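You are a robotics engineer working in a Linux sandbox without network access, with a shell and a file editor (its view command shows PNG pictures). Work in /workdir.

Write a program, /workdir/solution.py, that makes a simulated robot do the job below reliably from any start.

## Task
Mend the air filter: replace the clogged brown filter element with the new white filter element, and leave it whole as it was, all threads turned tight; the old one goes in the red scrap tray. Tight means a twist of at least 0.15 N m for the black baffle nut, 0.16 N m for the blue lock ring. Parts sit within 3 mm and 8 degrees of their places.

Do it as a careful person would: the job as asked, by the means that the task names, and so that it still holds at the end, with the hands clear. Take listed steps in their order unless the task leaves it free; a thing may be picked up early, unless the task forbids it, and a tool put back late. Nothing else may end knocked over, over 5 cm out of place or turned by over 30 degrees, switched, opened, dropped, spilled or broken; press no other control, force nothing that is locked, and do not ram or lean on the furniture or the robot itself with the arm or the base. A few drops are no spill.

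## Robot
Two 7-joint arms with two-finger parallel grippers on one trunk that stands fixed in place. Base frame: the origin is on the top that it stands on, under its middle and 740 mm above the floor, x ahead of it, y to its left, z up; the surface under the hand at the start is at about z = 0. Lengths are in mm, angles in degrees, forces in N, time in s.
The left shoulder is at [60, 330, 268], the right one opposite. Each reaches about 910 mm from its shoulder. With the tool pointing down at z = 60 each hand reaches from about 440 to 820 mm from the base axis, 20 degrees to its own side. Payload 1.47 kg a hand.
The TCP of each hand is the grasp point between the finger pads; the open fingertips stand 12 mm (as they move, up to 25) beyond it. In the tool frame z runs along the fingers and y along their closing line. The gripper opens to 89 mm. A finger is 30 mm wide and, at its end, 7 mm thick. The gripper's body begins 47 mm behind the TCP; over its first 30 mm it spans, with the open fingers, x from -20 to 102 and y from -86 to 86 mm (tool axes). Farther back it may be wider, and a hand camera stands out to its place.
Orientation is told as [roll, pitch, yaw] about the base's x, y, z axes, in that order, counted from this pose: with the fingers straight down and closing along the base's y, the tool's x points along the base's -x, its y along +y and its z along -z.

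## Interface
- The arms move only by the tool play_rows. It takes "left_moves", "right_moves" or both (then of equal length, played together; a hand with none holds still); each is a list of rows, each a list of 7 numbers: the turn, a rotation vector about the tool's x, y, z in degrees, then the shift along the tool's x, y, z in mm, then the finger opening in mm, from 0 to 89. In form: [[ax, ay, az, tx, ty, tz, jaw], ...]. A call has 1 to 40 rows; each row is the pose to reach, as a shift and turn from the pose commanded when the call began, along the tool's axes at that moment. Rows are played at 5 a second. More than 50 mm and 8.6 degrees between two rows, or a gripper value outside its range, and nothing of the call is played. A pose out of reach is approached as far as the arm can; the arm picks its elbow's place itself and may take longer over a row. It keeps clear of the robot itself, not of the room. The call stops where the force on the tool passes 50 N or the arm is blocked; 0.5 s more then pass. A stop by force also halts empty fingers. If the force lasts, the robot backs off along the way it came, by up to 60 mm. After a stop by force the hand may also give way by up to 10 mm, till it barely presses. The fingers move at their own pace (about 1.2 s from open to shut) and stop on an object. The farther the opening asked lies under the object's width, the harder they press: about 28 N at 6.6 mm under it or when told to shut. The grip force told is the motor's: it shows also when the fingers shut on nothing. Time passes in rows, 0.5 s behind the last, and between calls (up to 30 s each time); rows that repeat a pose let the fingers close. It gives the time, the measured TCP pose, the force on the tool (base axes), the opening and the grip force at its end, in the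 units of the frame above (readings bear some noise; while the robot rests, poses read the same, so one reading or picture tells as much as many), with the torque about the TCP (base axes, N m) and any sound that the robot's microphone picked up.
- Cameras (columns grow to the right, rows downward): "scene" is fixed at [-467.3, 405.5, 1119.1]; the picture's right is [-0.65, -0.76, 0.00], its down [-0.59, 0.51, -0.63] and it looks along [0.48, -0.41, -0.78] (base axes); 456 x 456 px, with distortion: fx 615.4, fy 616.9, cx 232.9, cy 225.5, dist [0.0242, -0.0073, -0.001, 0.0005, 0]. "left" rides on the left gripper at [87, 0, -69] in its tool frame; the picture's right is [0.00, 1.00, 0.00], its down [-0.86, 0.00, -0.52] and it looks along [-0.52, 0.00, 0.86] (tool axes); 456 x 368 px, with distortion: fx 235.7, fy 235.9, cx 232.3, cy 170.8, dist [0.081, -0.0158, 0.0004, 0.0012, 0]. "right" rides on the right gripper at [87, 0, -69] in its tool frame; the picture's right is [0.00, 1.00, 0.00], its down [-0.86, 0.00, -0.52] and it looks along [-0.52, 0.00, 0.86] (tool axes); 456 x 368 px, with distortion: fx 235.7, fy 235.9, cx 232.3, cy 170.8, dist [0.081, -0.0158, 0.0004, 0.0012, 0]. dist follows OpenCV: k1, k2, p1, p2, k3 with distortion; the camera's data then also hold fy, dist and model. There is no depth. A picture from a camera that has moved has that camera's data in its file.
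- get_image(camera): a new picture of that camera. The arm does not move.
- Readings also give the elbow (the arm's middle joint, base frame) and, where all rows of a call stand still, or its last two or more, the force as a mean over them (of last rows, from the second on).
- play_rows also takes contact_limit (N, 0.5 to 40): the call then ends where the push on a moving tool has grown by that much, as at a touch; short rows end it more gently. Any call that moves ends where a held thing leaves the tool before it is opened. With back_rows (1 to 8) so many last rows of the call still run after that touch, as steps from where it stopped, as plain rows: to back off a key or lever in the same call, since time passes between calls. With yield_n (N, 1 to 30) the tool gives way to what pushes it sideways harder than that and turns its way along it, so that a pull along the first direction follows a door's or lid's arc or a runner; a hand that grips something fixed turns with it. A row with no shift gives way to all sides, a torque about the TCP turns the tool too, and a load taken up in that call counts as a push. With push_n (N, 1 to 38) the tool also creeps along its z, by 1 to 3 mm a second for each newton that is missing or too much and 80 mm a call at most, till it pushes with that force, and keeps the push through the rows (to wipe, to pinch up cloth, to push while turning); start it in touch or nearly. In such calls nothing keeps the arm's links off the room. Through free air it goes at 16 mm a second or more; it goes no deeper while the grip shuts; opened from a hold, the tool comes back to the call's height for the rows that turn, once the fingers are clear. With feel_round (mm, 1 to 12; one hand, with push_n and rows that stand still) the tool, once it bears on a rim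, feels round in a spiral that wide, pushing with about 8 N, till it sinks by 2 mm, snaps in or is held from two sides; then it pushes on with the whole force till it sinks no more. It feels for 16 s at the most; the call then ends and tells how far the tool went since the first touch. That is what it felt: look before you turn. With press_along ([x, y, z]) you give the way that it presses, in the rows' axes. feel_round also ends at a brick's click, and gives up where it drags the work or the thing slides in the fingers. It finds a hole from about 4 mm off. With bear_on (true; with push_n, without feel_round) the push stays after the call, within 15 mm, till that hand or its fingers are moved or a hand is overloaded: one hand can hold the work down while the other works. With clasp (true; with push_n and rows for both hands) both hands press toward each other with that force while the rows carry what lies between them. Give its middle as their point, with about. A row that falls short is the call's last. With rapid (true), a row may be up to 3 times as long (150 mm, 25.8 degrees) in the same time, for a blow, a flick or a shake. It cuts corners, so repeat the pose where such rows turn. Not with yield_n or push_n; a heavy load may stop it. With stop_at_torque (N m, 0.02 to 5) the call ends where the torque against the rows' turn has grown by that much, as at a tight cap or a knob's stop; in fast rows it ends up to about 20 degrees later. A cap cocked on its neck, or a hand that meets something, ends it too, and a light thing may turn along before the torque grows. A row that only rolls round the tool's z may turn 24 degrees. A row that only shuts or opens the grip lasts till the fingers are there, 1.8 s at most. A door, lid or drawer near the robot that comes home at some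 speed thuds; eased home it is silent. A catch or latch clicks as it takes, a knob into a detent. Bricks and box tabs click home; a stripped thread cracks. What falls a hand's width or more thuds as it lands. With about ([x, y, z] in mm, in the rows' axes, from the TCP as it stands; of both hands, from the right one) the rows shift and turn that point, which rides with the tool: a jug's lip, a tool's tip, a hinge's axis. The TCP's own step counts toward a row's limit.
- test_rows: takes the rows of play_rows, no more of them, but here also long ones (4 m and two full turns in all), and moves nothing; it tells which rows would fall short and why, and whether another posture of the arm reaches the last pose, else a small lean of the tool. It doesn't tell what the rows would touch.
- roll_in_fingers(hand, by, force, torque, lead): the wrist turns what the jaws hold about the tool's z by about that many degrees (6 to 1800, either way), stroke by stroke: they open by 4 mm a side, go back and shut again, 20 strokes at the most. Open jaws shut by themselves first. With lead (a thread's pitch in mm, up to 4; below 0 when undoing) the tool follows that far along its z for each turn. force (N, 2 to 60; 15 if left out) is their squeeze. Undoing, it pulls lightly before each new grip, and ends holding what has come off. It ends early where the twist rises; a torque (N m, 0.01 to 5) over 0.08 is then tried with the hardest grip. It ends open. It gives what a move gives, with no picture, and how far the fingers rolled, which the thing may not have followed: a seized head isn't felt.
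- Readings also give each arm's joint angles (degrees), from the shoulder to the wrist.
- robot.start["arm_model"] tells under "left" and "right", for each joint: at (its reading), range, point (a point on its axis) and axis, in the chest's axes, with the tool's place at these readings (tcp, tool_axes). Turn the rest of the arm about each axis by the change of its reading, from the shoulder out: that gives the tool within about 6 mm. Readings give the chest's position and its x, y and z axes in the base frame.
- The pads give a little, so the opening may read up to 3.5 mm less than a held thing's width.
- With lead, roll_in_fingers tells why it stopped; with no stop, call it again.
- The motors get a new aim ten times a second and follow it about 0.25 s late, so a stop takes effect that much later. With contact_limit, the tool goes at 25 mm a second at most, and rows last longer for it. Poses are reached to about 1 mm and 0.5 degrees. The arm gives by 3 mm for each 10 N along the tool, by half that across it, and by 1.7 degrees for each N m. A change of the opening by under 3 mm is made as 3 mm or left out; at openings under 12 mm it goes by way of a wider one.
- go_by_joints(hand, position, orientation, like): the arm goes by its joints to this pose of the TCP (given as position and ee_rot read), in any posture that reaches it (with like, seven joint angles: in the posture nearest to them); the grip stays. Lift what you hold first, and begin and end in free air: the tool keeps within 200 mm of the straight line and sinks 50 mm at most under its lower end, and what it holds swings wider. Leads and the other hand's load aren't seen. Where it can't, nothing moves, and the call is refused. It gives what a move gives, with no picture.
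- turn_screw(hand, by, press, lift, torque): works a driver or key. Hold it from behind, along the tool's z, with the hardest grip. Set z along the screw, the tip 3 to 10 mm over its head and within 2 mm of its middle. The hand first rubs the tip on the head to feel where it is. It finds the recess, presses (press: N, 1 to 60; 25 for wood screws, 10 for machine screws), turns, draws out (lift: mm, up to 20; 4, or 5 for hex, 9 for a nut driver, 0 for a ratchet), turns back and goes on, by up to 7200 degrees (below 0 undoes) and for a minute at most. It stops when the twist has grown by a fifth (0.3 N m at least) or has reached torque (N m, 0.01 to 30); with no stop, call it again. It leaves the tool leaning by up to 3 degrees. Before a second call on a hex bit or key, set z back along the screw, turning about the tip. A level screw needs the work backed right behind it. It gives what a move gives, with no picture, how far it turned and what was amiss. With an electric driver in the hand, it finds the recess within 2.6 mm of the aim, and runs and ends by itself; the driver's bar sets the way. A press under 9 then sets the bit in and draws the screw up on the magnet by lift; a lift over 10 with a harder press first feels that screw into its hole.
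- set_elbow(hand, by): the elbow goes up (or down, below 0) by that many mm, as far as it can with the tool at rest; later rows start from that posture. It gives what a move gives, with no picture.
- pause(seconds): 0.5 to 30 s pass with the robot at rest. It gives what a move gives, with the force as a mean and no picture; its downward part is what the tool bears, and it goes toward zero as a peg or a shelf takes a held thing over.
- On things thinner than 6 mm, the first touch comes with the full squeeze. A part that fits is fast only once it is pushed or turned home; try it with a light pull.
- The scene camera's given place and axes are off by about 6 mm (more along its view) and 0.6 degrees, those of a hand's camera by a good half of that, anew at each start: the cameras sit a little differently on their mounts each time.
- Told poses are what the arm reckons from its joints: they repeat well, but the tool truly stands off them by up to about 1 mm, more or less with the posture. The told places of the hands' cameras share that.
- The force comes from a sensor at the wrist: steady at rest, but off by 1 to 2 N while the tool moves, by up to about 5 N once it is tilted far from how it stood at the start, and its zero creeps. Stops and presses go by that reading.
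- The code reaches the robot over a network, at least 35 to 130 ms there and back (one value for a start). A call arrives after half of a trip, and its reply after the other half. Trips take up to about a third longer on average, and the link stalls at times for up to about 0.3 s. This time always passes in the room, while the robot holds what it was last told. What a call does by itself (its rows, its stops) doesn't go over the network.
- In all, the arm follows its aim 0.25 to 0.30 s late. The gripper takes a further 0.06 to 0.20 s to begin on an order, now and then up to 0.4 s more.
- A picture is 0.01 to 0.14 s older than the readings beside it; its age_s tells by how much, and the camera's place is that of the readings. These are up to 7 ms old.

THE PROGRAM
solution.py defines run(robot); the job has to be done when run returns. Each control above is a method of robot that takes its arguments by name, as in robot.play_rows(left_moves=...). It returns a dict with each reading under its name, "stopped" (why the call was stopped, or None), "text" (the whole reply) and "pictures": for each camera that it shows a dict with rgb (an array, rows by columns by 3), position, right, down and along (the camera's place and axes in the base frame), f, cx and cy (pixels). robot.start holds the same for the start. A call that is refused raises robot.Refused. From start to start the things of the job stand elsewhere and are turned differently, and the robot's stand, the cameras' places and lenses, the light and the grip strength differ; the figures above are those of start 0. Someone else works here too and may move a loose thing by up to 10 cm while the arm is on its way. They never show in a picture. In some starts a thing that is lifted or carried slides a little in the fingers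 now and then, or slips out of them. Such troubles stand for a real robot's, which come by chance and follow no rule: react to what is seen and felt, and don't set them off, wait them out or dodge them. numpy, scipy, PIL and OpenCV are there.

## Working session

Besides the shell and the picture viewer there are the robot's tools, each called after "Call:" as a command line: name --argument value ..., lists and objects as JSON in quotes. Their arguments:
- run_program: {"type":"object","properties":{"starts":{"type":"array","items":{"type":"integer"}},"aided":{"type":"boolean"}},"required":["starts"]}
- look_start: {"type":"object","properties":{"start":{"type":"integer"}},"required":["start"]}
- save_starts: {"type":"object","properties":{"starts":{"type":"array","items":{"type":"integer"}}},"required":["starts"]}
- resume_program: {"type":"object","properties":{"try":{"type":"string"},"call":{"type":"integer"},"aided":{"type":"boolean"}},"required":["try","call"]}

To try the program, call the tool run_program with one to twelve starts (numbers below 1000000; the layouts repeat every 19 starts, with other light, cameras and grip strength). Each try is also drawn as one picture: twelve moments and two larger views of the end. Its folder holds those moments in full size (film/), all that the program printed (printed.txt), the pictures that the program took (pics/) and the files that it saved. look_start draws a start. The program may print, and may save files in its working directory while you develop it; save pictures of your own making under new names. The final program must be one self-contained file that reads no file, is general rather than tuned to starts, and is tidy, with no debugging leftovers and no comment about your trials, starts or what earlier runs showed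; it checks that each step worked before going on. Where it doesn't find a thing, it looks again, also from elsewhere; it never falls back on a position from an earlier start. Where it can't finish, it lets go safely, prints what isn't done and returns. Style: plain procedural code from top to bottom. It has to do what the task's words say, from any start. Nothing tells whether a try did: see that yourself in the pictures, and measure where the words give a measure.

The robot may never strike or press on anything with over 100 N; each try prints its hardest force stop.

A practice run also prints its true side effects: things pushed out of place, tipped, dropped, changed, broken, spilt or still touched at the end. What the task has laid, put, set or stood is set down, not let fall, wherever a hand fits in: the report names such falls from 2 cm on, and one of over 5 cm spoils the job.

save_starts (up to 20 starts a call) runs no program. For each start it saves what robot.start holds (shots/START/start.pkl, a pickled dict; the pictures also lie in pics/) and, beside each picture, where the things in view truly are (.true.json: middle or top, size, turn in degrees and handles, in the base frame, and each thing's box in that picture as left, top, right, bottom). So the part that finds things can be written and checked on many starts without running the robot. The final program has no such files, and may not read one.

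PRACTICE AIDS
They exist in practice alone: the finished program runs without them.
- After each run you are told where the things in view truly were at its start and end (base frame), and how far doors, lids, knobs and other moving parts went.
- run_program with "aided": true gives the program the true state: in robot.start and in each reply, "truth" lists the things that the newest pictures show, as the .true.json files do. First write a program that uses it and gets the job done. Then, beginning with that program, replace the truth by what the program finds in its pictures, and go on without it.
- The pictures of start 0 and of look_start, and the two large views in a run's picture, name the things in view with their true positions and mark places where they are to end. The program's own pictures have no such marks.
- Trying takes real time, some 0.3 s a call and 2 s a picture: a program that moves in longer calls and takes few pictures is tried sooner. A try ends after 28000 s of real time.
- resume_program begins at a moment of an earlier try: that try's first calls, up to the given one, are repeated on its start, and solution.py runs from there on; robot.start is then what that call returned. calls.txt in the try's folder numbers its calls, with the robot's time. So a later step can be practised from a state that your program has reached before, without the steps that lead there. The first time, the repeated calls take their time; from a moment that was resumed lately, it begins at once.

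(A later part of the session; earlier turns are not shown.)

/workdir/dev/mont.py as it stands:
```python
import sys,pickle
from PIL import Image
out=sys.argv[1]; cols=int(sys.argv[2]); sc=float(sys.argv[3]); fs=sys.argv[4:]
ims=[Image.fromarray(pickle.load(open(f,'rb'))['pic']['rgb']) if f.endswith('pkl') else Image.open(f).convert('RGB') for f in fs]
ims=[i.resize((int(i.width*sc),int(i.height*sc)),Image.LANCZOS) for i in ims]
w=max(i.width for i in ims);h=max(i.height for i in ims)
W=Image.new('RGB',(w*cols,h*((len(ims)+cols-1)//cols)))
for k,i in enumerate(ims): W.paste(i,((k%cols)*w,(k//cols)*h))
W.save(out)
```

```bash
cd /workdir; python dev/mont.py /tmp/m.png 4 1 runs/014_start{4,6,9}/cal{0,1,3,4}.pkl; python - <<'E'
import pickle
d=pickle.load(open('/workdir/runs/013_start0/left.pkl','rb')) if 0 else None
import glob
print(glob.glob('/workdir/runs/013_start0/*.pkl'))
d=pickle.load(open(glob.glob('/workdir/runs/013_start0/*.pkl')[0],'rb')); print(d['truth']); print({k:v for k,v in d['pic'].items() if k!='rgb'})
E
```

```text
['/workdir/runs/013_start0/r2.pkl', '/workdir/runs/013_start0/back.pkl', '/workdir/runs/013_start0/t.pkl', '/workdir/runs/013_start0/r5.pkl', '/workdir/runs/013_start0/r6.pkl', '/workdir/runs/013_start0/r10.pkl', '/workdir/runs/013_start0/a.pkl', '/workdir/runs/013_start0/on.pkl', '/workdir/runs/013_start0/r7.pkl', '/workdir/runs/013_start0/onleft.pkl', '/workdir/runs/013_start0/r1.pkl', '/workdir/runs/013_start0/r12.pkl', '/workdir/runs/013_start0/r8.pkl', '/workdir/runs/013_start0/r9.pkl', '/workdir/runs/013_start0/up.pkl', '/workdir/runs/013_start0/r11.pkl', '/workdir/runs/013_start0/over.pkl', '/workdir/runs/013_start0/down.pkl', '/workdir/runs/013_start0/left.pkl', '/workdir/runs/013_start0/r4.pkl', '/workdir/runs/013_start0/r3.pkl']
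[{'name': 'new white filter element', 'centre': [247.0, -98.0, 18.0], 'size': [25.0, 24.0, 36.0], 'yaw': -4.0, 'tilt': 0, 'foot_top_z': [0.0, 36.0]}, {'name': 'clear filter bowl', 'centre': [140.0, -120.0, 95.0], 'size': [42.0, 42.0, 86.0], 'yaw': -90.0, 'tilt': 0, 'foot_top_z': [52.0, 138.0]}, {'name': 'grey bowl guard', 'centre': [299.0, 114.0, 29.0], 'size': [50.0, 49.0, 58.0], 'yaw': -91.0, 'tilt': 0, 'foot_top_z': [0.0, 58.0]}, {'name': 'black baffle nut', 'centre': [140.0, -120.0, 95.0], 'size': [30.0, 30.0, 14.0], 'yaw': -90.0, 'tilt': 0, 'foot_top_z': [88.0, 102.0]}, {'name': 'blue lock ring', 'centre': [300.0, 115.0, 8.0], 'size': [58.0, 58.0, 16.0], 'yaw': -92.0, 'tilt': 0, 'foot_top_z': [0.0, 16.0]}, {'name': 'clogged brown filter element', 'centre': [140.0, -120.0, 70.0], 'size': [25.0, 24.0, 36.0], 'yaw': -90.0, 'tilt': 0, 'foot_top_z': [52.0, 88.0]}, {'name': 'scrap', 'top': [144.0, 73.0, 4.0], 'size': [124.0, 94.0], 'yaw': -132.0}, {'name': 'red scrap tray', 'centre': [144.0, 73.0, 18.0], 'size': [130.0, 100.0, 35.0], 'yaw': -132.0, 'tilt': 0, 'foot_top_z': [0.0, 35.0]}, {'name': 'leaflet', 'centre': [420.0, -219.0, 133.0], 'size': [420.0, 193.0, 265.0], 'yaw': -89.0, 'tilt': 0, 'foot_top_z': [0.0, 265.0]}]
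{'position': array([ 107.5, -113.2,  186.2]), 'right': array([ 0.1775,  0.9841, -0.    ]), 'down': array([ 0.9839, -0.1775,  0.0208]), 'along': array([ 0.0205, -0.0037, -0.9998]), 'f': 235.7, 'cx': 232.3, 'cy': 170.8, 'fy': 235.9, 'dist': array([ 0.081 , -0.0158,  0.0004,  0.0012,  0.    ]), 'model': 'radial', 'age_s': 0.046}
```

View /tmp/m.png

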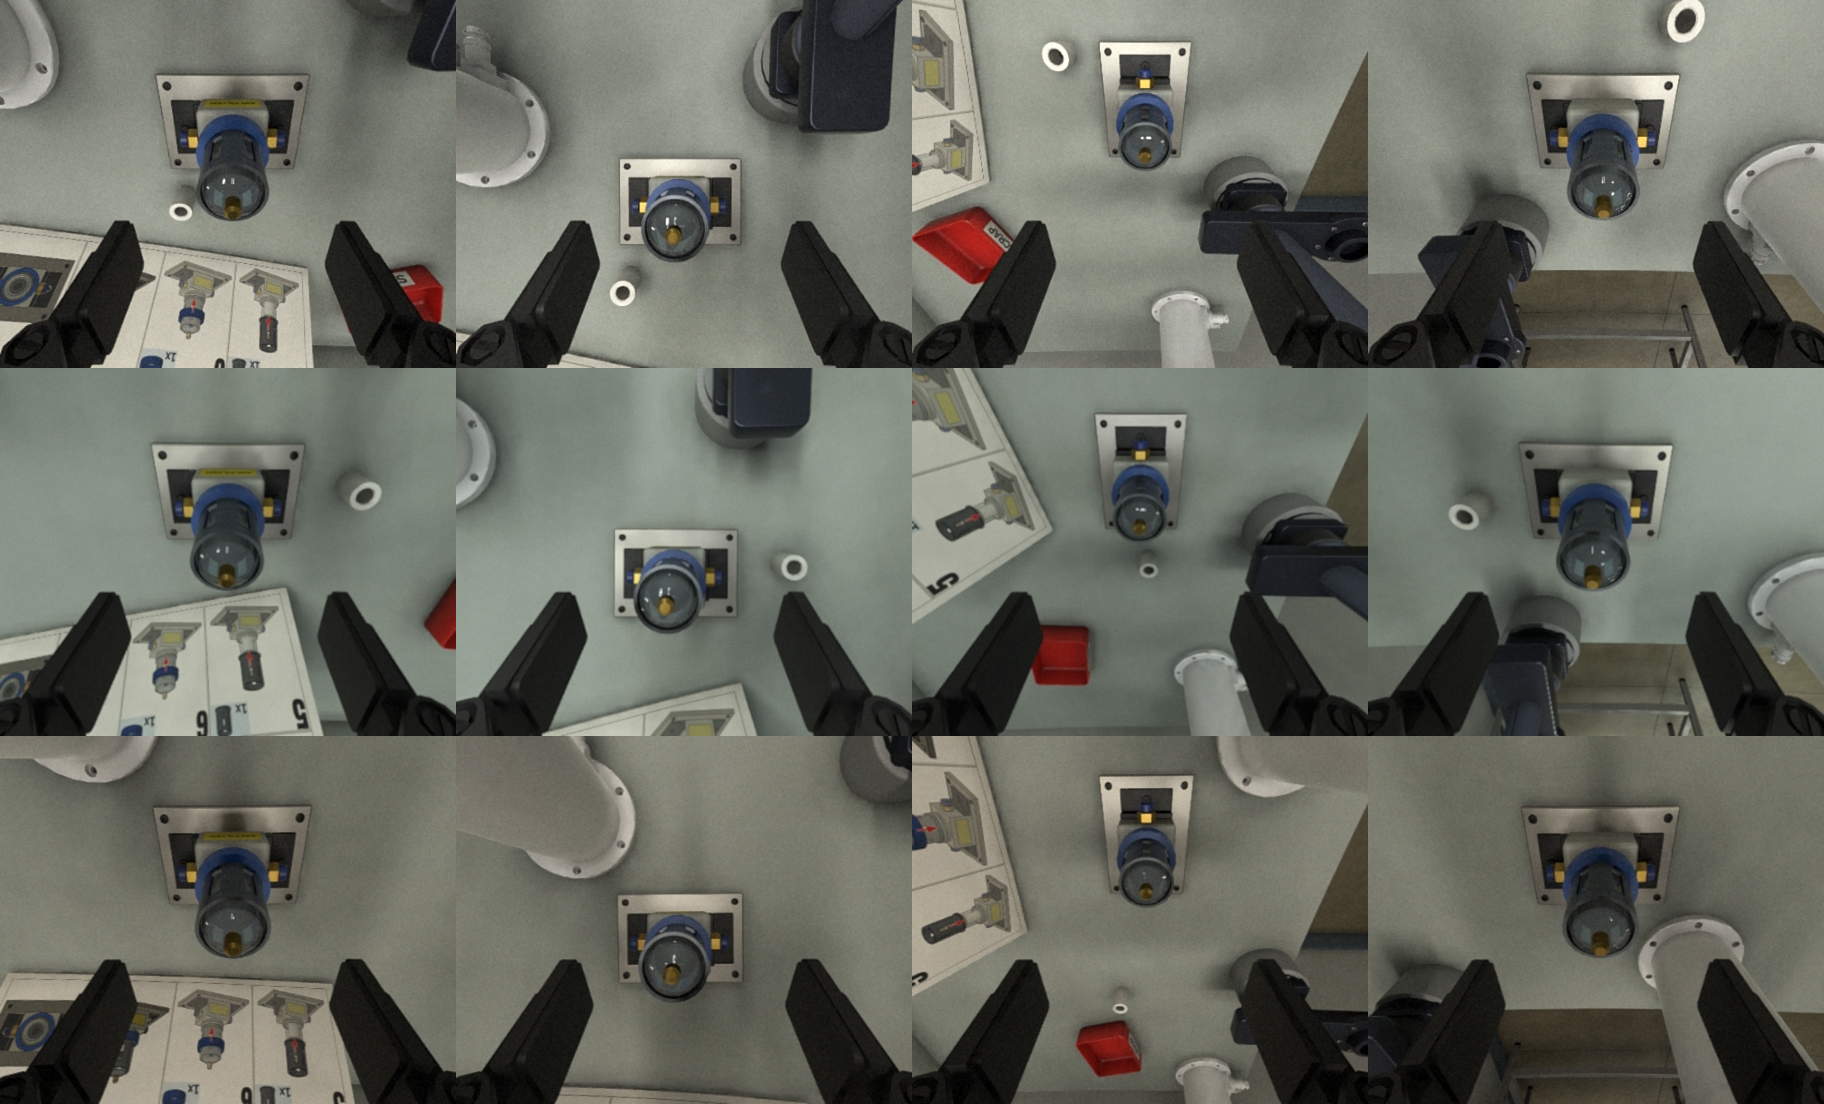

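```bash
cd /workdir; cat > dev/lib3.py <<'E'
import numpy as np, cv2, pickle
from types import SimpleNamespace
from scipy.spatial.transform import Rotation as Rot
np.set_printoptions(precision=2,suppress=True,linewidth=200)
FLIP=np.diag([-1.,1.,-1.]); UP=np.array([0,0,1.])
J=SimpleNamespace(n=0)
def axes(yaw,pitch=0.,roll=0.): return Rot.from_euler('xyz',[roll,pitch,yaw],degrees=True).as_matrix()@FLIP
def meas(h='left'):
    roll,pitch,yaw=J.r[h+'_ee_rot']; return np.array(J.r[h+'_position'],float),axes(yaw,pitch,roll)
def sync():
    J.p,J.R=meas(); _,J.pitch,yaw=J.r['left_ee_rot']; J.yaw+=(yaw-J.yaw+180)%360-180
def show(tag):
    r=J.r; print(tag,'t',r['time_s'],'p',r['left_position'],r['left_ee_rot'],'F',r['left_contact_force'],'T',r['left_torque'],'w',r['left_gripper_width'],r['left_grasp_force'],str(r.get('stopped') or '')[:110],extra())
def extra():
    return ' / '.join(l for l in J.r['text'].split('\n') if not l.startswith(('left_','right_','time_s','chest','left joints','right joints','stopped in row','head pan')))
def rows_of(poses,jaw,p0,R0):
    return [[*map(float,Rot.from_matrix(R0.T@R).as_rotvec(degrees=True)),*map(float,R0.T@(p-p0)),float(jaw)] for p,R in poses]
def follow(way,jaw=None,**kw):
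    J.jaw=J.jaw if jaw is None else jaw
    for i in range(0,len(way),40):
        part=way[i:i+40]; poses=[(p,axes(y,t)) for p,y,t in part]
        J.r=J.robot.play_rows(left_moves=rows_of(poses,J.jaw,J.p,J.R),**kw)
        (J.p,J.R),(_,J.yaw,J.pitch)=poses[-1],part[-1]
        if J.r['stopped'] or 'out of reach' in J.r['text'] or 'push_n' in kw or 'yield_n' in kw:
            if not kw: show('!!')
            sync(); return bool(not J.r['stopped'] and 'out of reach' not in J.r['text'])
        if extra(): show('..')
    return True
def move(p=None,yaw=None,pitch=None,jaw=None,step=35,turn=8,**kw):
    p=J.p if p is None else np.array(p,float); yaw=J.yaw if yaw is None else yaw; pitch=J.pitch if pitch is None else pitch
    n=int(max(1,np.ceil(np.linalg.norm(p-J.p)/step),np.ceil(np.hypot(yaw-J.yaw,pitch-J.pitch)/turn)))
    return follow([(J.p+(p-J.p)*k/n,J.yaw+(yaw-J.yaw)*k/n,J.pitch+(pitch-J.pitch)*k/n) for k in range(1,n+1)],jaw,**kw)
def grip(jaw): return move(jaw=jaw)
def pause(s=.5): J.r=J.robot.pause(seconds=s)
def snap(name):
    r=J.robot.get_image(camera='left'); pic=r['pictures']['left']; J.truth=r.get('truth'); J.n+=1
    pickle.dump({'pic':pic,'r':{k:v for k,v in J.r.items() if k!='pictures'},'truth':r.get('truth')},open(f'{J.n:03d}_{name}.pkl','wb'))
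    return pic
def truth(name,lst=None):
    for t in (lst or J.truth):
        if name in t['name']: return t
def tell(*names):
    for name in names:
        t=truth(name); print('   TRUTH',name,t and [t.get(k) for k in ('centre','yaw','tilt','foot_top_z')])
def fk(st,h,q):
    m=st['arm_model'][h]; p=np.array(m['tcp']); R=np.array(m['tool_axes']).T
    for a,b,pt,ax in list(zip(q,m['at'],m['point'],m['axis']))[::-1]:
        Q=Rot.from_rotvec(np.array(ax)/np.linalg.norm(ax)*np.radians(a-b)).as_matrix(); p=pt+Q@(p-pt); R=Q@R
    return p+st['chest position'],Rot.from_matrix(R@FLIP).as_euler('xyz',degrees=True)
def init(robot):
    J.robot=robot; J.r=robot.start; J.yaw=0; J.jaw=89; J.truth=robot.start.get('truth'); sync()
def park():
    p0,R0=meas('right'); p=np.array([330,-560,450.]); n=int(np.linalg.norm(p-p0)/40)+1
    J.r=J.robot.play_rows(right_moves=rows_of([(p0+(p-p0)*k/n,R0) for k in range(1,n+1)],89,p0,R0))
    q=[-150,15,45,110,0,50,90]; p,o=fk(J.robot.start,'right',q)
    J.r=J.robot.go_by_joints(hand='right',position=list(p),orientation=list(o),like=q); print('park',p,J.r['right_joint angles'])
def at(c,z): return np.array([c[0],c[1],z],float)
def ringpose(c,az,zt):
    u=np.array([np.cos(np.radians(az)),np.sin(np.radians(az)),0])
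    return at(c,zt)-3*u-axes(az,30)[:,2]*21.2,az,30
def ringarc(c,a0,a1,z0,z1,jaw,turn=8,**kw):
    n=int(np.ceil(abs(a1-a0)/turn)); return follow([ringpose(c,a0+(a1-a0)*k/n,z0+(z1-z0)*k/n) for k in range(1,n+1)],jaw,**kw)
def aim(p):
    """free-air arrival with the tracked pose corrected by the reading"""
    p=np.array(p,float); move(p+[0,0,6]); e=[]
    for dz in (4,2,0):
        move(p+[0,0,dz]); e.append(meas()[0]-J.p)
    J.p=J.p+np.mean(e,0)
E
cat > dev/e15.py <<'E'
W=225
def lift(z):
    move(at(J.p,J.p[2]+12),step=4); move(at(J.p,z),step=15)
def trial(c,name,top,zs,zseat,offs):
    for off in offs:
        d=axes(W)[:,0]*off[0]+axes(W)[:,1]*off[1]
        aim(at(c,top)+d); move(at(c,zs)+d,step=2,contact_limit=3)
        if not J.r['stopped']: move(at(c,zseat-2)+d,step=3,contact_limit=4)
        show(f'{name} {off}'); snap('trial'); tell(name)
        move(at(J.p,top),step=5)
def run(robot):
    init(robot); c=at(truth('ring')['centre'],0); park()
    move([300,0,max(J.p[2],330)],0,0); move([300,-130,380],0,30); snap('survey0'); move([330,130,380],0,30); snap('survey1')
    move(ringpose(c,0,170)[0],0,30,68); snap('ringover'); move(ringpose(c,-10,62)[0],-10,step=10); z=62
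    for k in range(10):
        grip(50); ringarc(c,-10,70,z,z+.44,50); z=min(z+.44,66); grip(68)
        if k<9: ringarc(c,70,-10,z,z,68)
    snap('ringloose'); tell('ring','guard')
    move(at(J.p,190)); move(at(c,180),W,0,65); snap('guardhover'); aim(at(c,160)); move(at(c,112),step=10); grip(37); show('guard'); snap('guardgrip')
    lift(212); snap('guardup'); tell('ring','guard')
    trial(c,'guard',196,150,112,[(0,0),(1,0),(-1,0),(0,1),(1.5,0),(-1.5,0),(2,0),(0,0)])
    move(at(c,112),step=3,contact_limit=4); show('guard in'); grip(65); snap('in'); tell('ring','guard')
    move(at(c,180)); move(ringpose(c,70,170)[0],70,30,68); move(ringpose(c,70,66)[0],step=10); z=66
    for k in range(14):
        grip(50); ok=ringarc(c,70,-10,z,z-.44,50,turn=4,stop_at_torque=.3); show(f'stroke {k}'); z=max(z-.44,62); snap('screw'); tell('ring')
        if not ok: break
        grip(68); ringarc(c,-10,70,z,z,68)
    pause(); show('held'); grip(68); snap('done'); tell('ring','guard'); move(at(J.p,200))
E
cat dev/lib3.py dev/e15.py > solution.py
```

```text
(no output)
```

Call:
run_program --starts '[3]' --aided true

```text
start 3: the program ran to its end; ended at 328 s after 176 calls; force stops 0; side effects: none; picture: runs/019_start3/film.png
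truly, at the start (base frame, mm): new white filter element middle [117.0, -51.0, 18.0], turned -118.0 degrees; clear filter bowl middle [190.0, -170.0, 95.0], turned -90.0 degrees; grey bowl guard middle [190.0, -170.0, 90.0], turned -90.0 degrees; black baffle nut middle [190.0, -170.0, 95.0], turned -90.0 degrees; blue lock ring middle [190.0, -170.0, 61.0], turned -90.0 degrees; clogged brown filter element middle [190.0, -170.0, 70.0], turned -90.0 degrees; scrap top [279.0, 116.0, 4.0], turned 158.0 degrees; leaflet middle [474.0, -180.0, 133.0], turned -89.0 degrees; red scrap tray middle [279.0, 116.0, 18.0], turned 158.0 degrees
truly, at the end (base frame, mm): new white filter element middle [117.0, -51.0, 18.0], turned -118.0 degrees; clear filter bowl middle [190.0, -170.0, 95.0], turned -89.0 degrees; grey bowl guard middle [189.0, -171.0, 90.0], turned -85.0 degrees; black baffle nut middle [190.0, -170.0, 95.0], turned -90.0 degrees; blue lock ring middle [190.0, -170.0, 61.0], turned 28.0 degrees; clogged brown filter element middle [190.0, -170.0, 70.0], turned -90.0 degrees; scrap top [279.0, 116.0, 4.0], turned 158.0 degrees; leaflet middle [474.0, -180.0, 133.0], turned -89.0 degrees; red scrap tray middle [279.0, 116.0, 18.0], turned 158.0 degrees
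 0.0, 0.02] w 44.0 25.7 stopped in row 14 (left hand): the force on the tool changed by as much as was asked; the commanded pose now l 
   TRUTH guard [[190.0, -170.0, 90.0], -85.0, 0, [61.0, 119.0]]
guard in t 223.3 p [189.6, -170.4, 114.2] [0.0, 0.1, -135.1] F [0.1, 0.1, 0.4] T [-0.03, -0.03, 0.02] w 44.0 26.0 stopped in row 29 (left hand): the force on the tool changed by as much as was asked; the commanded pose now l 
   TRUTH ring [[190.0, -170.0, 65.0], 24.0, 0, [57.0, 73.0]]
   TRUTH guard [[189.0, -171.0, 90.0], -85.0, 0, [61.0, 119.0]]
stroke 0 t 239.7 p [197.8, -171.7, 84.3] [-0.1, 29.9, -10.1] F [-0.7, -3.3, -0.2] T [-0.06, -0.04, 0.08] w 58.1 27.0  
   TRUTH ring [[190.0, -170.0, 65.0], -56.0, 0, [57.0, 73.0]]
stroke 1 t 250.2 p [198.1, -171.6, 83.5] [0.2, 29.9, -9.8] F [0.2, -0.9, 0.0] T [0.0, -0.02, 0.01] w 57.4 27.0  
   TRUTH ring [[190.0, -170.0, 64.0], -136.0, 0, [56.0, 72.0]]
stroke 2 t 260.6 p [197.9, -171.6, 82.9] [0.2, 30.0, -9.7] F [-0.1, -0.9, -0.1] T [-0.07, -0.02, 0.04] w 58.1 27.9  
   TRUTH ring [[190.0, -170.0, 64.0], 145.0, 0, [56.0, 72.0]]
stroke 3 t 270.9 p [197.8, -171.5, 83.0] [-0.1, 30.0, -9.9] F [-1.2, -2.2, 2.4] T [0.01, 0.0, 0.08] w 57.7 26.8  
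   TRUTH ring [[190.0, -170.0, 63.0], 65.0, 0, [55.0, 72.0]]
stroke 4 t 281.4 p [198.0, -171.7, 81.9] [0.2, 30.1, -9.7] F [-1.4, -3.5, -0.2] T [0.02, -0.04, 0.09] w 57.7 26.9  
   TRUTH ring [[190.0, -170.0, 63.0], -15.0, 0, [55.0, 71.0]]
stroke 5 t 292.3 p [197.9, -171.5, 81.7] [0.2, 30.1, -9.6] F [-1.1, -4.0, -0.2] T [0.0, -0.02, 0.07] w 57.7 27.2  
   TRUTH ring [[190.0, -170.0, 63.0], -93.0, 0, [55.0, 71.0]]
stroke 6 t 302.8 p [198.1, -171.5, 81.8] [0.2, 30.0, -9.8] F [-1.4, -3.6, -0.1] T [0.01, -0.03, 0.1] w 57.7 27.3  
   TRUTH ring [[190.0, -170.0, 62.0], -173.0, 0, [54.0, 70.0]]
stroke 7 t 313.0 p [197.6, -171.6, 80.7] [0.0, 30.2, -10.0] F [-3.0, -0.6, 0.2] T [-0.03, -0.01, 0.07] w 57.7 27.1  
   TRUTH ring [[190.0, -170.0, 62.0], 107.0, 0, [54.0, 70.0]]
stroke 8 t 324.1 p [198.0, -171.4, 80.1] [0.0, 30.0, -9.4] F [-0.9, -0.6, -0.2] T [-0.07, -0.02, 0.07] w 57.4 27.5 stopped in row 20 (left hand): the torque grew by the amount asked; the commanded pose is now the measured one 
   TRUTH ring [[190.0, -170.0, 61.0], 28.0, 0, [53.0, 69.0]]
held t 325.2 p [198.0, -171.4, 80.1] [0.0, 30.0, -9.4] F [-0.5, -0.1, -0.2] T [-0.05, -0.01, 0.02] w 57.4 27.7  
   TRUTH ring [[190.0, -170.0, 61.0], 28.0, 0, [53.0, 69.0]]
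   TRUTH guard [[189.0, -171.0, 90.0], -85.0, 1, [61.0, 119.0]]
```

```bash
cd /workdir; cat runs/019_start3/printed.txt | cut -c1-260
```

```text
park [ -82.25 -866.5   207.51] [-144.8, 14.0, 39.1, 109.8, 2.7, 50.3, 87.9]
   TRUTH ring [[190.0, -170.0, 65.0], -9.0, 0, [57.0, 73.0]]
   TRUTH guard [[190.0, -170.0, 90.0], -90.0, 0, [61.0, 119.0]]
guard t 109.6 p [189.6, -169.7, 111.8] [-0.2, 0.1, -135.0] F [0.0, 0.3, 0.1] T [-0.04, -0.02, 0.0] w 44.8 26.9  
   TRUTH ring [[189.0, -170.0, 161.0], -9.0, 0, [152.0, 169.0]]
   TRUTH guard [[190.0, -170.0, 190.0], -90.0, 0, [161.0, 219.0]]
guard (0, 0) t 124.9 p [189.3, -170.6, 111.8] [-0.2, 0.2, -135.0] F [0.0, 0.2, 0.4] T [-0.06, -0.02, 0.0] w 44.8 27.2 stopped in row 14 (left hand): the force on the tool changed by as much as was asked; the commanded pose now l 
   TRUTH guard [[189.0, -171.0, 90.0], -90.0, 0, [61.0, 119.0]]
guard (1, 0) t 136.8 p [191.1, -169.4, 162.1] [-0.2, 0.1, -135.0] F [-0.1, 0.4, 0.4] T [-0.04, 0.01, 0.0] w 44.8 27.4 stopped in row 20 (left hand): the force on the tool changed by as much as was asked; the commanded pose now l 
   TRUTH guard [[191.0, -169.0, 140.0], -90.0, 0, [111.0, 169.0]]
guard (-1, 0) t 151.0 p [189.9, -171.1, 112.6] [0.3, 0.2, -135.0] F [-0.2, 0.3, 0.2] T [-0.04, -0.01, 0.0] w 44.4 27.6 stopped in row 14 (left hand): the force on the tool changed by as much as was asked; the commanded pose now l 
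   TRUTH guard [[190.0, -171.0, 90.0], -88.0, 1, [61.0, 120.0]]
guard (0, 1) t 167.2 p [189.9, -170.9, 114.0] [0.1, 0.2, -135.0] F [-0.4, 1.3, 0.5] T [-0.03, 0.01, 0.02] w 44.0 26.5 stopped in row 14 (left hand): the force on the tool changed by as much as was asked; the commanded pose now l 
   TRUTH guard [[190.0, -171.0, 90.0], -85.0, 0, [61.0, 119.0]]
guard (1.5, 0) t 179.0 p [191.3, -169.1, 164.0] [0.0, 0.0, -135.0] F [-0.2, 0.2, 0.5] T [-0.04, 0.0, 0.02] w 44.0 25.7 stopped in row 19 (left hand): the force on the tool changed by as much as was asked; the commanded pose now l 
   TRUTH guard [[191.0, -169.0, 140.0], -85.0, 0, [111.0, 169.0]]
guard (-1.5, 0) t 188.6 p [189.1, -171.4, 163.9] [0.0, 0.1, -135.1] F [-0.1, 0.1, 0.3] T [-0.03, -0.05, 0.0] w 44.0 25.9 stopped in row 18 (left hand): the force on the tool changed by as much as was asked; the commanded pose now l 
   TRUTH guard [[189.0, -172.0, 140.0], -85.0, 0, [111.0, 169.0]]
guard (2, 0) t 198.4 p [191.3, -168.8, 164.0] [0.0, 0.0, -135.0] F [-0.5, 0.4, 0.2] T [-0.06, -0.02, 0.0] w 44.0 26.0 stopped in row 19 (left hand): the force on the tool changed by as much as was asked; the commanded pose now l 
   TRUTH guard [[191.0, -169.0, 140.0], -85.0, 0, [111.0, 169.0]]
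guard (0, 0) t 212.6 p [190.4, -169.8, 114.2] [0.0, 0.1, -135.0] F [-0.1, 0.3, 0.4] T [-0.06, 0.0, 0.02] w 44.0 25.7 stopped in row 14 (left hand): the force on the tool changed by as much as was asked; the commanded pose now l 
   TRUTH guard [[190.0, -170.0, 90.0], -85.0, 0, [61.0, 119.0]]
guard in t 223.3 p [189.6, -170.4, 114.2] [0.0, 0.1, -135.1] F [0.1, 0.1, 0.4] T [-0.03, -0.03, 0.02] w 44.0 26.0 stopped in row 29 (left hand): the force on the tool changed by as much as was asked; the commanded pose now l 
   TRUTH ring [[190.0, -170.0, 65.0], 24.0, 0, [57.0, 73.0]]
   TRUTH guard [[189.0, -171.0, 90.0], -85.0, 0, [61.0, 119.0]]
stroke 0 t 239.7 p [197.8, -171.7, 84.3] [-0.1, 29.9, -10.1] F [-0.7, -3.3, -0.2] T [-0.06, -0.04, 0.08] w 58.1 27.0  
   TRUTH ring [[190.0, -170.0, 65.0], -56.0, 0, [57.0, 73.0]]
stroke 1 t 250.2 p [198.1, -171.6, 83.5] [0.2, 29.9, -9.8] F [0.2, -0.9, 0.0] T [0.0, -0.02, 0.01] w 57.4 27.0  
   TRUTH ring [[190.0, -170.0, 64.0], -136.0, 0, [56.0, 72.0]]
stroke 2 t 260.6 p [197.9, -171.6, 82.9] [0.2, 30.0, -9.7] F [-0.1, -0.9, -0.1] T [-0.07, -0.02, 0.04] w 58.1 27.9  
   TRUTH ring [[190.0, -170.0, 64.0], 145.0, 0, [56.0, 72.0]]
stroke 3 t 270.9 p [197.8, -171.5, 83.0] [-0.1, 30.0, -9.9] F [-1.2, -2.2, 2.4] T [0.01, 0.0, 0.08] w 57.7 26.8  
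   TRUTH ring [[190.0, -170.0, 63.0], 65.0, 0, [55.0, 72.0]]
stroke 4 t 281.4 p [198.0, -171.7, 81.9] [0.2, 30.1, -9.7] F [-1.4, -3.5, -0.2] T [0.02, -0.04, 0.09] w 57.7 26.9  
   TRUTH ring [[190.0, -170.0, 63.0], -15.0, 0, [55.0, 71.0]]
stroke 5 t 292.3 p [197.9, -171.5, 81.7] [0.2, 30.1, -9.6] F [-1.1, -4.0, -0.2] T [0.0, -0.02, 0.07] w 57.7 27.2  
   TRUTH ring [[190.0, -170.0, 63.0], -93.0, 0, [55.0, 71.0]]
stroke 6 t 302.8 p [198.1, -171.5, 81.8] [0.2, 30.0, -9.8] F [-1.4, -3.6, -0.1] T [0.01, -0.03, 0.1] w 57.7 27.3  
   TRUTH ring [[190.0, -170.0, 62.0], -173.0, 0, [54.0, 70.0]]
stroke 7 t 313.0 p [197.6, -171.6, 80.7] [0.0, 30.2, -10.0] F [-3.0, -0.6, 0.2] T [-0.03, -0.01, 0.07] w 57.7 27.1  
   TRUTH ring [[190.0, -170.0, 62.0], 107.0, 0, [54.0, 70.0]]
stroke 8 t 324.1 p [198.0, -171.4, 80.1] [0.0, 30.0, -9.4] F [-0.9, -0.6, -0.2] T [-0.07, -0.02, 0.07] w 57.4 27.5 stopped in row 20 (left hand): the torque grew by the amount asked; the commanded pose is now the measured one 
   TRUTH ring [[190.0, -170.0, 61.0], 28.0, 0, [53.0, 69.0]]
held t 325.2 p [198.0, -171.4, 80.1] [0.0, 30.0, -9.4] F [-0.5, -0.1, -0.2] T [-0.05, -0.01, 0.02] w 57.4 27.7  
   TRUTH ring [[190.0, -170.0, 61.0], 28.0, 0, [53.0, 69.0]]
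   TRUTH guard [[189.0, -171.0, 90.0], -85.0, 1, [61.0, 119.0]]
```

```bash
cd /workdir; tail -8 runs/019_start3/calls.txt | cut -c1-200; cat > dev/e16.py <<'E'
W=225
def lift(z):
    move(at(J.p,J.p[2]+12),step=4); move(at(J.p,z),step=15)
def run(robot):
    init(robot); c=at([190,-170],0); J.jaw=68
    move(ringpose(c,50,170)[0],50,30,68); move(ringpose(c,50,62)[0],step=10); grip(50); show('g')
    a=50
    for k in range(8):
        ringarc(c,a,a-1.5,62,62,50); a-=1.5; move(); show(f'a {a}'); 
        snap('x'); tell('ring')
    grip(68); ringarc(c,a,0,62,62,68); grip(50); a=0
    for k in range(14):
        ringarc(c,a,a+1.5,62,62,50); a+=1.5; move(); show(f'a {a}'); 
        snap('x'); tell('ring')
    move(J.p-[0,0,3],contact_limit=3,step=1); print(J.r['stopped'])
E
cat dev/lib3.py dev/e16.py > solution.py
```

```text
169 316.7 s play_rows
170 318.7 s play_rows
171 324.1 s play_rows
172 324.1 s get_image
173 325.2 s pause
174 326.2 s play_rows
175 326.3 s get_image
176 327.7 s play_rows
```

Call:
resume_program --try "019_start3" --call 176 --aided true

```text
start 3: the program ran to its end; ended at 378 s after 73 calls; force stops 0; side effects: af ring is still touched; picture: runs/020_start3/film.png
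truly, at the start (base frame, mm): new white filter element middle [117.0, -51.0, 18.0], turned -118.0 degrees; clear filter bowl middle [190.0, -170.0, 95.0], turned -90.0 degrees; grey bowl guard middle [190.0, -170.0, 90.0], turned -90.0 degrees; black baffle nut middle [190.0, -170.0, 95.0], turned -90.0 degrees; blue lock ring middle [190.0, -170.0, 61.0], turned -90.0 degrees; clogged brown filter element middle [190.0, -170.0, 70.0], turned -90.0 degrees; scrap top [279.0, 116.0, 4.0], turned 158.0 degrees; leaflet middle [474.0, -180.0, 133.0], turned -89.0 degrees; red scrap tray middle [279.0, 116.0, 18.0], turned 158.0 degrees
truly, at the end (base frame, mm): new white filter element middle [117.0, -51.0, 18.0], turned -118.0 degrees; clear filter bowl middle [190.0, -170.0, 95.0], turned -89.0 degrees; grey bowl guard middle [189.0, -171.0, 90.0], turned -85.0 degrees; black baffle nut middle [190.0, -170.0, 95.0], turned -90.0 degrees; blue lock ring middle [190.0, -170.0, 61.0], turned 43.0 degrees; clogged brown filter element middle [190.0, -170.0, 70.0], turned -90.0 degrees; scrap top [279.0, 116.0, 4.0], turned 158.0 degrees; leaflet middle [474.0, -180.0, 133.0], turned -89.0 degrees; red scrap tray middle [279.0, 116.0, 18.0], turned 158.0 degrees
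.25] w 58.1 27.5  
   TRUTH ring [[190.0, -170.0, 61.0], 22.0, 0, [53.0, 69.0]]
a 3.0 t 356.4 p [197.4, -169.6, 80.2] [0.1, 30.3, 2.8] F [0.2, -0.3, -0.1] T [-0.07, -0.01, -0.21] w 58.1 27.5  
   TRUTH ring [[190.0, -170.0, 61.0], 24.0, 0, [53.0, 69.0]]
a 4.5 t 358.1 p [197.4, -169.5, 80.2] [0.1, 30.3, 3.9] F [0.1, 0.1, 0.0] T [-0.03, -0.01, -0.26] w 58.1 27.5  
   TRUTH ring [[190.0, -170.0, 61.0], 25.0, 0, [53.0, 69.0]]
a 6.0 t 359.8 p [197.6, -169.2, 80.3] [0.1, 30.3, 5.4] F [0.1, -0.1, 0.3] T [-0.05, -0.01, -0.18] w 58.1 27.6  
   TRUTH ring [[190.0, -170.0, 61.0], 27.0, 0, [53.0, 69.0]]
a 7.5 t 361.5 p [197.6, -169.0, 80.3] [0.2, 30.3, 7.2] F [-0.1, -0.1, 0.0] T [0.0, 0.0, -0.21] w 58.1 27.5  
   TRUTH ring [[190.0, -170.0, 61.0], 28.0, 0, [53.0, 69.0]]
a 9.0 t 363.2 p [197.5, -168.8, 80.4] [0.2, 30.3, 8.7] F [0.0, 0.2, 0.2] T [-0.07, -0.03, -0.24] w 58.1 26.9  
   TRUTH ring [[190.0, -170.0, 61.0], 30.0, 0, [53.0, 69.0]]
a 10.5 t 364.9 p [197.3, -168.8, 80.7] [0.2, 30.3, 10.2] F [-0.1, 0.1, 0.0] T [-0.04, 0.01, -0.16] w 58.1 27.7  
   TRUTH ring [[190.0, -170.0, 61.0], 32.0, 0, [53.0, 69.0]]
a 12.0 t 366.6 p [197.2, -168.6, 80.7] [0.2, 30.3, 11.8] F [0.0, -0.1, -0.1] T [-0.05, -0.02, -0.17] w 58.1 27.5  
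   TRUTH ring [[190.0, -170.0, 61.0], 33.0, 0, [53.0, 69.0]]
a 13.5 t 368.4 p [197.2, -168.4, 80.7] [0.1, 30.3, 13.1] F [-0.1, 0.3, -0.2] T [-0.12, -0.01, -0.12] w 58.1 27.5  
   TRUTH ring [[190.0, -170.0, 61.0], 35.0, 0, [53.0, 69.0]]
a 15.0 t 370.1 p [197.0, -168.2, 80.5] [0.1, 30.3, 14.9] F [-0.2, 0.5, 0.3] T [-0.07, -0.03, -0.13] w 58.1 27.8  
   TRUTH ring [[190.0, -170.0, 61.0], 36.0, 0, [53.0, 69.0]]
a 16.5 t 371.9 p [196.9, -168.0, 80.5] [0.0, 30.3, 16.0] F [0.1, 0.2, -0.1] T [-0.06, 0.02, -0.11] w 58.1 27.2  
   TRUTH ring [[190.0, -170.0, 61.0], 38.0, 0, [53.0, 69.0]]
a 18.0 t 373.6 p [196.9, -167.8, 80.5] [0.0, 30.3, 17.6] F [-0.1, 0.5, -0.1] T [-0.04, 0.0, -0.06] w 58.1 27.0  
   TRUTH ring [[190.0, -170.0, 61.0], 39.0, 0, [53.0, 69.0]]
a 19.5 t 375.3 p [196.8, -167.7, 80.6] [0.0, 30.3, 19.1] F [-0.1, 0.3, 0.0] T [-0.05, -0.03, -0.07] w 58.1 27.0  
   TRUTH ring [[190.0, -170.0, 61.0], 41.0, 0, [53.0, 69.0]]
a 21.0 t 377.0 p [196.7, -167.5, 80.6] [0.0, 30.2, 21.1] F [0.0, 0.4, -0.1] T [-0.04, 0.03, -0.06] w 58.1 27.3  
   TRUTH ring [[190.0, -170.0, 61.0], 43.0, 0, [53.0, 69.0]]
stopped in row 3 (left hand): the force on the tool changed by as much as was asked; the commanded pose now lies on the row's line, as far along as the tool got
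```

```bash
cd /workdir; cat runs/020_start3/printed.txt | cut -c1-360
```

```text
g t 334.8 p [194.1, -164.7, 80.6] [-0.1, 30.0, 49.9] F [0.1, 0.5, 0.1] T [-0.08, -0.02, 0.05] w 58.1 27.2  
a 48.5 t 336.4 p [194.2, -164.8, 80.6] [-0.1, 30.0, 48.9] F [-0.4, 0.5, 0.2] T [-0.07, -0.01, 0.33] w 58.1 27.5  
   TRUTH ring [[190.0, -170.0, 61.0], 27.0, 0, [53.0, 69.0]]
a 47.0 t 338.1 p [194.4, -164.9, 80.6] [-0.1, 30.0, 47.4] F [-0.6, 0.6, -0.2] T [-0.08, -0.01, 0.29] w 58.1 28.0  
   TRUTH ring [[190.0, -170.0, 61.0], 25.0, 0, [53.0, 69.0]]
a 45.5 t 339.8 p [194.5, -165.0, 80.6] [-0.2, 30.0, 46.1] F [-0.4, 0.6, -0.2] T [-0.09, 0.0, 0.32] w 58.1 27.6  
   TRUTH ring [[190.0, -170.0, 61.0], 24.0, 0, [53.0, 69.0]]
a 44.0 t 341.5 p [194.6, -165.1, 80.4] [-0.2, 30.0, 44.4] F [-0.6, 0.6, 0.2] T [-0.08, -0.02, 0.25] w 58.1 27.7  
   TRUTH ring [[190.0, -170.0, 61.0], 22.0, 0, [53.0, 69.0]]
a 42.5 t 343.2 p [194.7, -165.3, 80.4] [-0.2, 30.0, 43.1] F [-1.3, 1.2, 0.2] T [-0.08, -0.02, 0.52] w 58.1 27.3  
   TRUTH ring [[190.0, -170.0, 61.0], 21.0, 0, [53.0, 69.0]]
a 41.0 t 344.9 p [194.7, -165.6, 80.4] [-0.1, 30.1, 41.4] F [-2.7, 0.8, 0.7] T [-0.09, -0.01, 0.43] w 58.1 27.2  
   TRUTH ring [[190.0, -170.0, 61.0], 21.0, 0, [53.0, 69.0]]
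a 39.5 t 346.6 p [194.7, -166.1, 80.5] [0.0, 30.1, 39.8] F [-3.0, 0.5, 0.8] T [-0.03, 0.01, 0.4] w 58.1 26.6  
   TRUTH ring [[190.0, -170.0, 61.0], 21.0, 0, [53.0, 69.0]]
a 38.0 t 348.4 p [195.0, -166.0, 80.5] [-0.1, 30.2, 38.7] F [-2.7, 0.8, 0.2] T [-0.11, -0.03, 0.39] w 57.7 27.1  
   TRUTH ring [[190.0, -170.0, 61.0], 21.0, 0, [53.0, 69.0]]
a 1.5 t 354.6 p [197.4, -169.9, 80.2] [0.1, 30.3, 1.0] F [0.2, 0.1, -0.3] T [-0.03, 0.0, -0.25] w 58.1 27.5  
   TRUTH ring [[190.0, -170.0, 61.0], 22.0, 0, [53.0, 69.0]]
a 3.0 t 356.4 p [197.4, -169.6, 80.2] [0.1, 30.3, 2.8] F [0.2, -0.3, -0.1] T [-0.07, -0.01, -0.21] w 58.1 27.5  
   TRUTH ring [[190.0, -170.0, 61.0], 24.0, 0, [53.0, 69.0]]
a 4.5 t 358.1 p [197.4, -169.5, 80.2] [0.1, 30.3, 3.9] F [0.1, 0.1, 0.0] T [-0.03, -0.01, -0.26] w 58.1 27.5  
   TRUTH ring [[190.0, -170.0, 61.0], 25.0, 0, [53.0, 69.0]]
a 6.0 t 359.8 p [197.6, -169.2, 80.3] [0.1, 30.3, 5.4] F [0.1, -0.1, 0.3] T [-0.05, -0.01, -0.18] w 58.1 27.6  
   TRUTH ring [[190.0, -170.0, 61.0], 27.0, 0, [53.0, 69.0]]
a 7.5 t 361.5 p [197.6, -169.0, 80.3] [0.2, 30.3, 7.2] F [-0.1, -0.1, 0.0] T [0.0, 0.0, -0.21] w 58.1 27.5  
   TRUTH ring [[190.0, -170.0, 61.0], 28.0, 0, [53.0, 69.0]]
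a 9.0 t 363.2 p [197.5, -168.8, 80.4] [0.2, 30.3, 8.7] F [0.0, 0.2, 0.2] T [-0.07, -0.03, -0.24] w 58.1 26.9  
   TRUTH ring [[190.0, -170.0, 61.0], 30.0, 0, [53.0, 69.0]]
a 10.5 t 364.9 p [197.3, -168.8, 80.7] [0.2, 30.3, 10.2] F [-0.1, 0.1, 0.0] T [-0.04, 0.01, -0.16] w 58.1 27.7  
   TRUTH ring [[190.0, -170.0, 61.0], 32.0, 0, [53.0, 69.0]]
a 12.0 t 366.6 p [197.2, -168.6, 80.7] [0.2, 30.3, 11.8] F [0.0, -0.1, -0.1] T [-0.05, -0.02, -0.17] w 58.1 27.5  
   TRUTH ring [[190.0, -170.0, 61.0], 33.0, 0, [53.0, 69.0]]
a 13.5 t 368.4 p [197.2, -168.4, 80.7] [0.1, 30.3, 13.1] F [-0.1, 0.3, -0.2] T [-0.12, -0.01, -0.12] w 58.1 27.5  
   TRUTH ring [[190.0, -170.0, 61.0], 35.0, 0, [53.0, 69.0]]
a 15.0 t 370.1 p [197.0, -168.2, 80.5] [0.1, 30.3, 14.9] F [-0.2, 0.5, 0.3] T [-0.07, -0.03, -0.13] w 58.1 27.8  
   TRUTH ring [[190.0, -170.0, 61.0], 36.0, 0, [53.0, 69.0]]
a 16.5 t 371.9 p [196.9, -168.0, 80.5] [0.0, 30.3, 16.0] F [0.1, 0.2, -0.1] T [-0.06, 0.02, -0.11] w 58.1 27.2  
   TRUTH ring [[190.0, -170.0, 61.0], 38.0, 0, [53.0, 69.0]]
a 18.0 t 373.6 p [196.9, -167.8, 80.5] [0.0, 30.3, 17.6] F [-0.1, 0.5, -0.1] T [-0.04, 0.0, -0.06] w 58.1 27.0  
   TRUTH ring [[190.0, -170.0, 61.0], 39.0, 0, [53.0, 69.0]]
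a 19.5 t 375.3 p [196.8, -167.7, 80.6] [0.0, 30.3, 19.1] F [-0.1, 0.3, 0.0] T [-0.05, -0.03, -0.07] w 58.1 27.0  
   TRUTH ring [[190.0, -170.0, 61.0], 41.0, 0, [53.0, 69.0]]
a 21.0 t 377.0 p [196.7, -167.5, 80.6] [0.0, 30.2, 21.1] F [0.0, 0.4, -0.1] T [-0.04, 0.03, -0.06] w 58.1 27.3  
   TRUTH ring [[190.0, -170.0, 61.0], 43.0, 0, [53.0, 69.0]]
stopped in row 3 (left hand): the force on the tool changed by as much as was asked; the commanded pose now lies on the row's line, as far along as the tool got
```

```bash
cd /workdir; grep -n -E "^(5[0-9]|6[0-5]) " runs/019_start3/calls.txt | cut -c1-60; cat > dev/e17.py <<'E'
W=225
def lift(z):
    move(at(J.p,J.p[2]+12),step=4); move(at(J.p,z),step=15)
def trial(c,name,top,zs,zseat,offs):
    for off in offs:
        d=axes(W)[:,0]*off[0]+axes(W)[:,1]*off[1]
        aim(at(c,top)+d); move(at(c,zs)+d,step=3,contact_limit=3)
        if not J.r['stopped']: move(at(c,zseat-2)+d,step=1.5,contact_limit=3)
        J.r['stopped']=bool(J.r['stopped']); show(f'{name} {off}'); snap('trial'); tell(name)
        move(at(J.p,top),step=5)
def put(s,z,jaw,name):
    move(at(s,J.p[2])); move(at(s,z+15),step=25); snap(name+'over'); move(at(s,z-4),step=2,contact_limit=4); show('put '+name); grip(jaw); move(at(J.p,J.p[2]+60),step=10); snap(name+'left'); tell(name)
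def run(robot):
    init(robot); c=at([190,-170],0); J.yaw=225; sync(); J.jaw=37
    put([400,200],51,65,'guard')
    move(at(J.p,200)); move(at(c,180),jaw=58); snap('bowlhover'); aim(at(c,165)); move(at(c,115),step=10); grip(32); show('bowl'); snap('bowlgrip'); lift(180); snap('bowlup')
    trial(c,'bowl',175,130,115,[(0,0),(1,0),(-1,0),(1.5,0),(-1.5,0),(2,0),(0,2),(3,0)])
    move(at(J.p,185)); put([280,-10],63,58,'bowl')
    move(at(J.p,200)); move(at(c,160),jaw=46); snap('nuthover'); aim(at(c,150)); move(yaw=90,turn=20); move(at(c,114),step=10); z=114
    for k in range(13):
        grip(22); move(at(c,z+.5),270,turn=20); z=min(z+.5,120.4); 
        if k<12: grip(40); move(at(c,z),90,turn=20)
    show('nut'); move(yaw=W,turn=20) if 0 else None
    lift(150); move(yaw=W,turn=20); snap('nutup'); tell('nut')
    trial(c,'nut',135,126,120,[(0,0),(1,0),(-1,0),(1.5,0),(-1.5,0),(2,0),(0,2),(3,0)])
    move(at(J.p,160)); move([200,30,160]); put([200,30],26,46,'nut')
    move(at(J.p,160)); move(at(c,150),jaw=40); snap('oldhover'); aim(at(c,140)); move(at(c,96),step=10); grip(19); show('old'); lift(155); snap('oldup')
    trial(c,'brown',145,108,96,[(0,0),(1,0),(-1,0),(1.5,0),(-1.5,0),(2,0),(0,2),(3,0)])
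E
cat dev/lib3.py dev/e17.py > solution.py
```

```text
50:50 96.5 s get_image
51:51 97.9 s play_rows
52:52 102.5 s play_rows
53:53 102.6 s get_image
54:54 103.4 s play_rows
55:55 104.2 s play_rows
56:56 105.0 s play_rows
57:57 105.8 s play_rows
58:58 107.5 s play_rows
59:59 109.6 s play_rows
60:60 109.7 s get_image
61:61 110.9 s play_rows
62:62 112.7 s play_rows
63:63 112.8 s get_image
64:64 113.6 s play_rows
65:65 114.4 s play_rows
```

Call:
resume_program --try "019_start3" --call 63 --aided true

```text
start 3: the program ran to its end; ended at 529 s after 302 calls; force stops 0; side effects: af worn is still touched; picture: runs/021_start3/film.png
truly, at the start (base frame, mm): new white filter element middle [117.0, -51.0, 18.0], turned -118.0 degrees; clear filter bowl middle [190.0, -170.0, 95.0], turned -90.0 degrees; grey bowl guard middle [190.0, -170.0, 90.0], turned -90.0 degrees; black baffle nut middle [190.0, -170.0, 95.0], turned -90.0 degrees; blue lock ring middle [190.0, -170.0, 61.0], turned -90.0 degrees; clogged brown filter element middle [190.0, -170.0, 70.0], turned -90.0 degrees; scrap top [279.0, 116.0, 4.0], turned 158.0 degrees; leaflet middle [474.0, -180.0, 133.0], turned -89.0 degrees; red scrap tray middle [279.0, 116.0, 18.0], turned 158.0 degrees
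truly, at the end (base frame, mm): new white filter element middle [117.0, -51.0, 18.0], turned -118.0 degrees; clear filter bowl middle [280.0, -9.0, 43.0], turned -90.0 degrees; black baffle nut middle [200.0, 30.0, 7.0], turned 46.0 degrees; clogged brown filter element middle [192.0, -169.0, 120.0], turned -91.0 degrees; leaflet middle [474.0, -180.0, 133.0], turned -89.0 degrees; red scrap tray middle [279.0, 116.0, 18.0], turned 158.0 degrees
[190.0, -171.0, 105.0], 46.0, 0, [98.0, 112.0]]
nut (2, 0) t 397.6 p [190.4, -169.6, 121.2] [-0.2, -0.3, -135.5] F [-0.3, -2.9, -1.6] T [-0.07, -0.02, 0.03] w 29.6 26.9 True 
   TRUTH nut [[190.0, -170.0, 101.0], 46.0, 0, [94.0, 108.0]]
nut (0, 2) t 404.8 p [191.4, -171.8, 126.0] [-0.2, -0.1, -135.2] F [0.1, 0.1, 0.3] T [0.0, 0.01, 0.02] w 29.6 26.9 True 
   TRUTH nut [[191.0, -172.0, 106.0], 46.0, 0, [99.0, 114.0]]
nut (3, 0) t 411.8 p [190.7, -168.4, 124.6] [0.3, 0.0, -135.2] F [-0.3, -0.6, 0.2] T [-0.08, 0.06, 0.01] w 29.6 27.6 True 
   TRUTH nut [[190.0, -169.0, 105.0], 46.0, 1, [97.0, 112.0]]
put nut t 420.7 p [200.6, 30.8, 27.3] [-0.2, -0.1, -135.3] F [0.2, 0.4, 0.1] T [-0.05, 0.01, 0.02] w 29.6 27.1 stopped in row 9 (left hand): the force on the tool changed by as much as was asked; the commanded pose now li 
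   TRUTH nut [[200.0, 30.0, 7.0], 46.0, 0, [0.0, 15.0]]
old t 433.7 p [190.1, -169.5, 95.5] [0.1, 0.0, -135.2] F [0.1, 0.4, 0.1] T [-0.06, 0.01, 0.02] w 24.8 24.5  
brown (0, 0) t 445.7 p [189.6, -169.9, 95.4] [0.2, 0.0, -135.2] F [0.0, 0.2, 0.6] T [-0.04, -0.03, 0.01] w 24.8 24.0 True 
   TRUTH brown [[189.0, -170.0, 70.0], -90.0, 0, [52.0, 88.0]]
brown (1, 0) t 457.8 p [190.7, -169.6, 95.6] [-0.3, -0.1, -135.2] F [0.0, 0.3, 0.4] T [-0.07, -0.02, 0.02] w 24.8 24.1 True 
   TRUTH brown [[191.0, -170.0, 70.0], -90.0, 1, [52.0, 88.0]]
brown (-1, 0) t 469.7 p [189.4, -170.1, 95.4] [0.2, 0.0, -135.2] F [0.0, 0.1, 0.5] T [-0.05, -0.05, 0.02] w 24.4 23.9 True 
   TRUTH brown [[189.0, -171.0, 70.0], -90.0, 0, [52.0, 88.0]]
brown (1.5, 0) t 481.9 p [190.8, -169.2, 95.4] [0.2, 0.0, -135.2] F [-0.1, 0.4, 0.7] T [-0.1, -0.01, 0.02] w 24.4 23.8 True 
   TRUTH brown [[191.0, -170.0, 70.0], -91.0, 0, [52.0, 88.0]]
brown (-1.5, 0) t 493.2 p [189.4, -171.1, 101.6] [-0.3, 0.0, -135.2] F [0.6, 1.5, 0.3] T [0.02, -0.05, 0.01] w 24.4 23.9 True 
   TRUTH brown [[189.0, -171.0, 76.0], -91.0, 1, [58.0, 95.0]]
brown (2, 0) t 504.7 p [190.7, -169.1, 97.6] [0.2, 0.0, -135.2] F [-0.5, -1.3, -0.4] T [-0.08, 0.01, 0.02] w 24.4 23.4 True 
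   TRUTH brown [[191.0, -169.0, 72.0], -91.0, 0, [54.0, 90.0]]
brown (0, 2) t 515.7 p [191.5, -171.1, 102.1] [-0.3, -0.1, -135.1] F [-0.4, 0.7, 0.2] T [-0.04, -0.01, 0.02] w 24.4 23.8 True 
   TRUTH brown [[191.0, -171.0, 77.0], -91.0, 1, [59.0, 95.0]]
brown (3, 0) t 526.8 p [191.1, -169.0, 100.9] [0.1, -0.1, -135.2] F [-2.0, -0.9, -1.0] T [-0.13, 0.11, 0.02] w 24.4 24.2 True 
   TRUTH brown [[191.0, -169.0, 75.0], -92.0, 1, [57.0, 94.0]]
```

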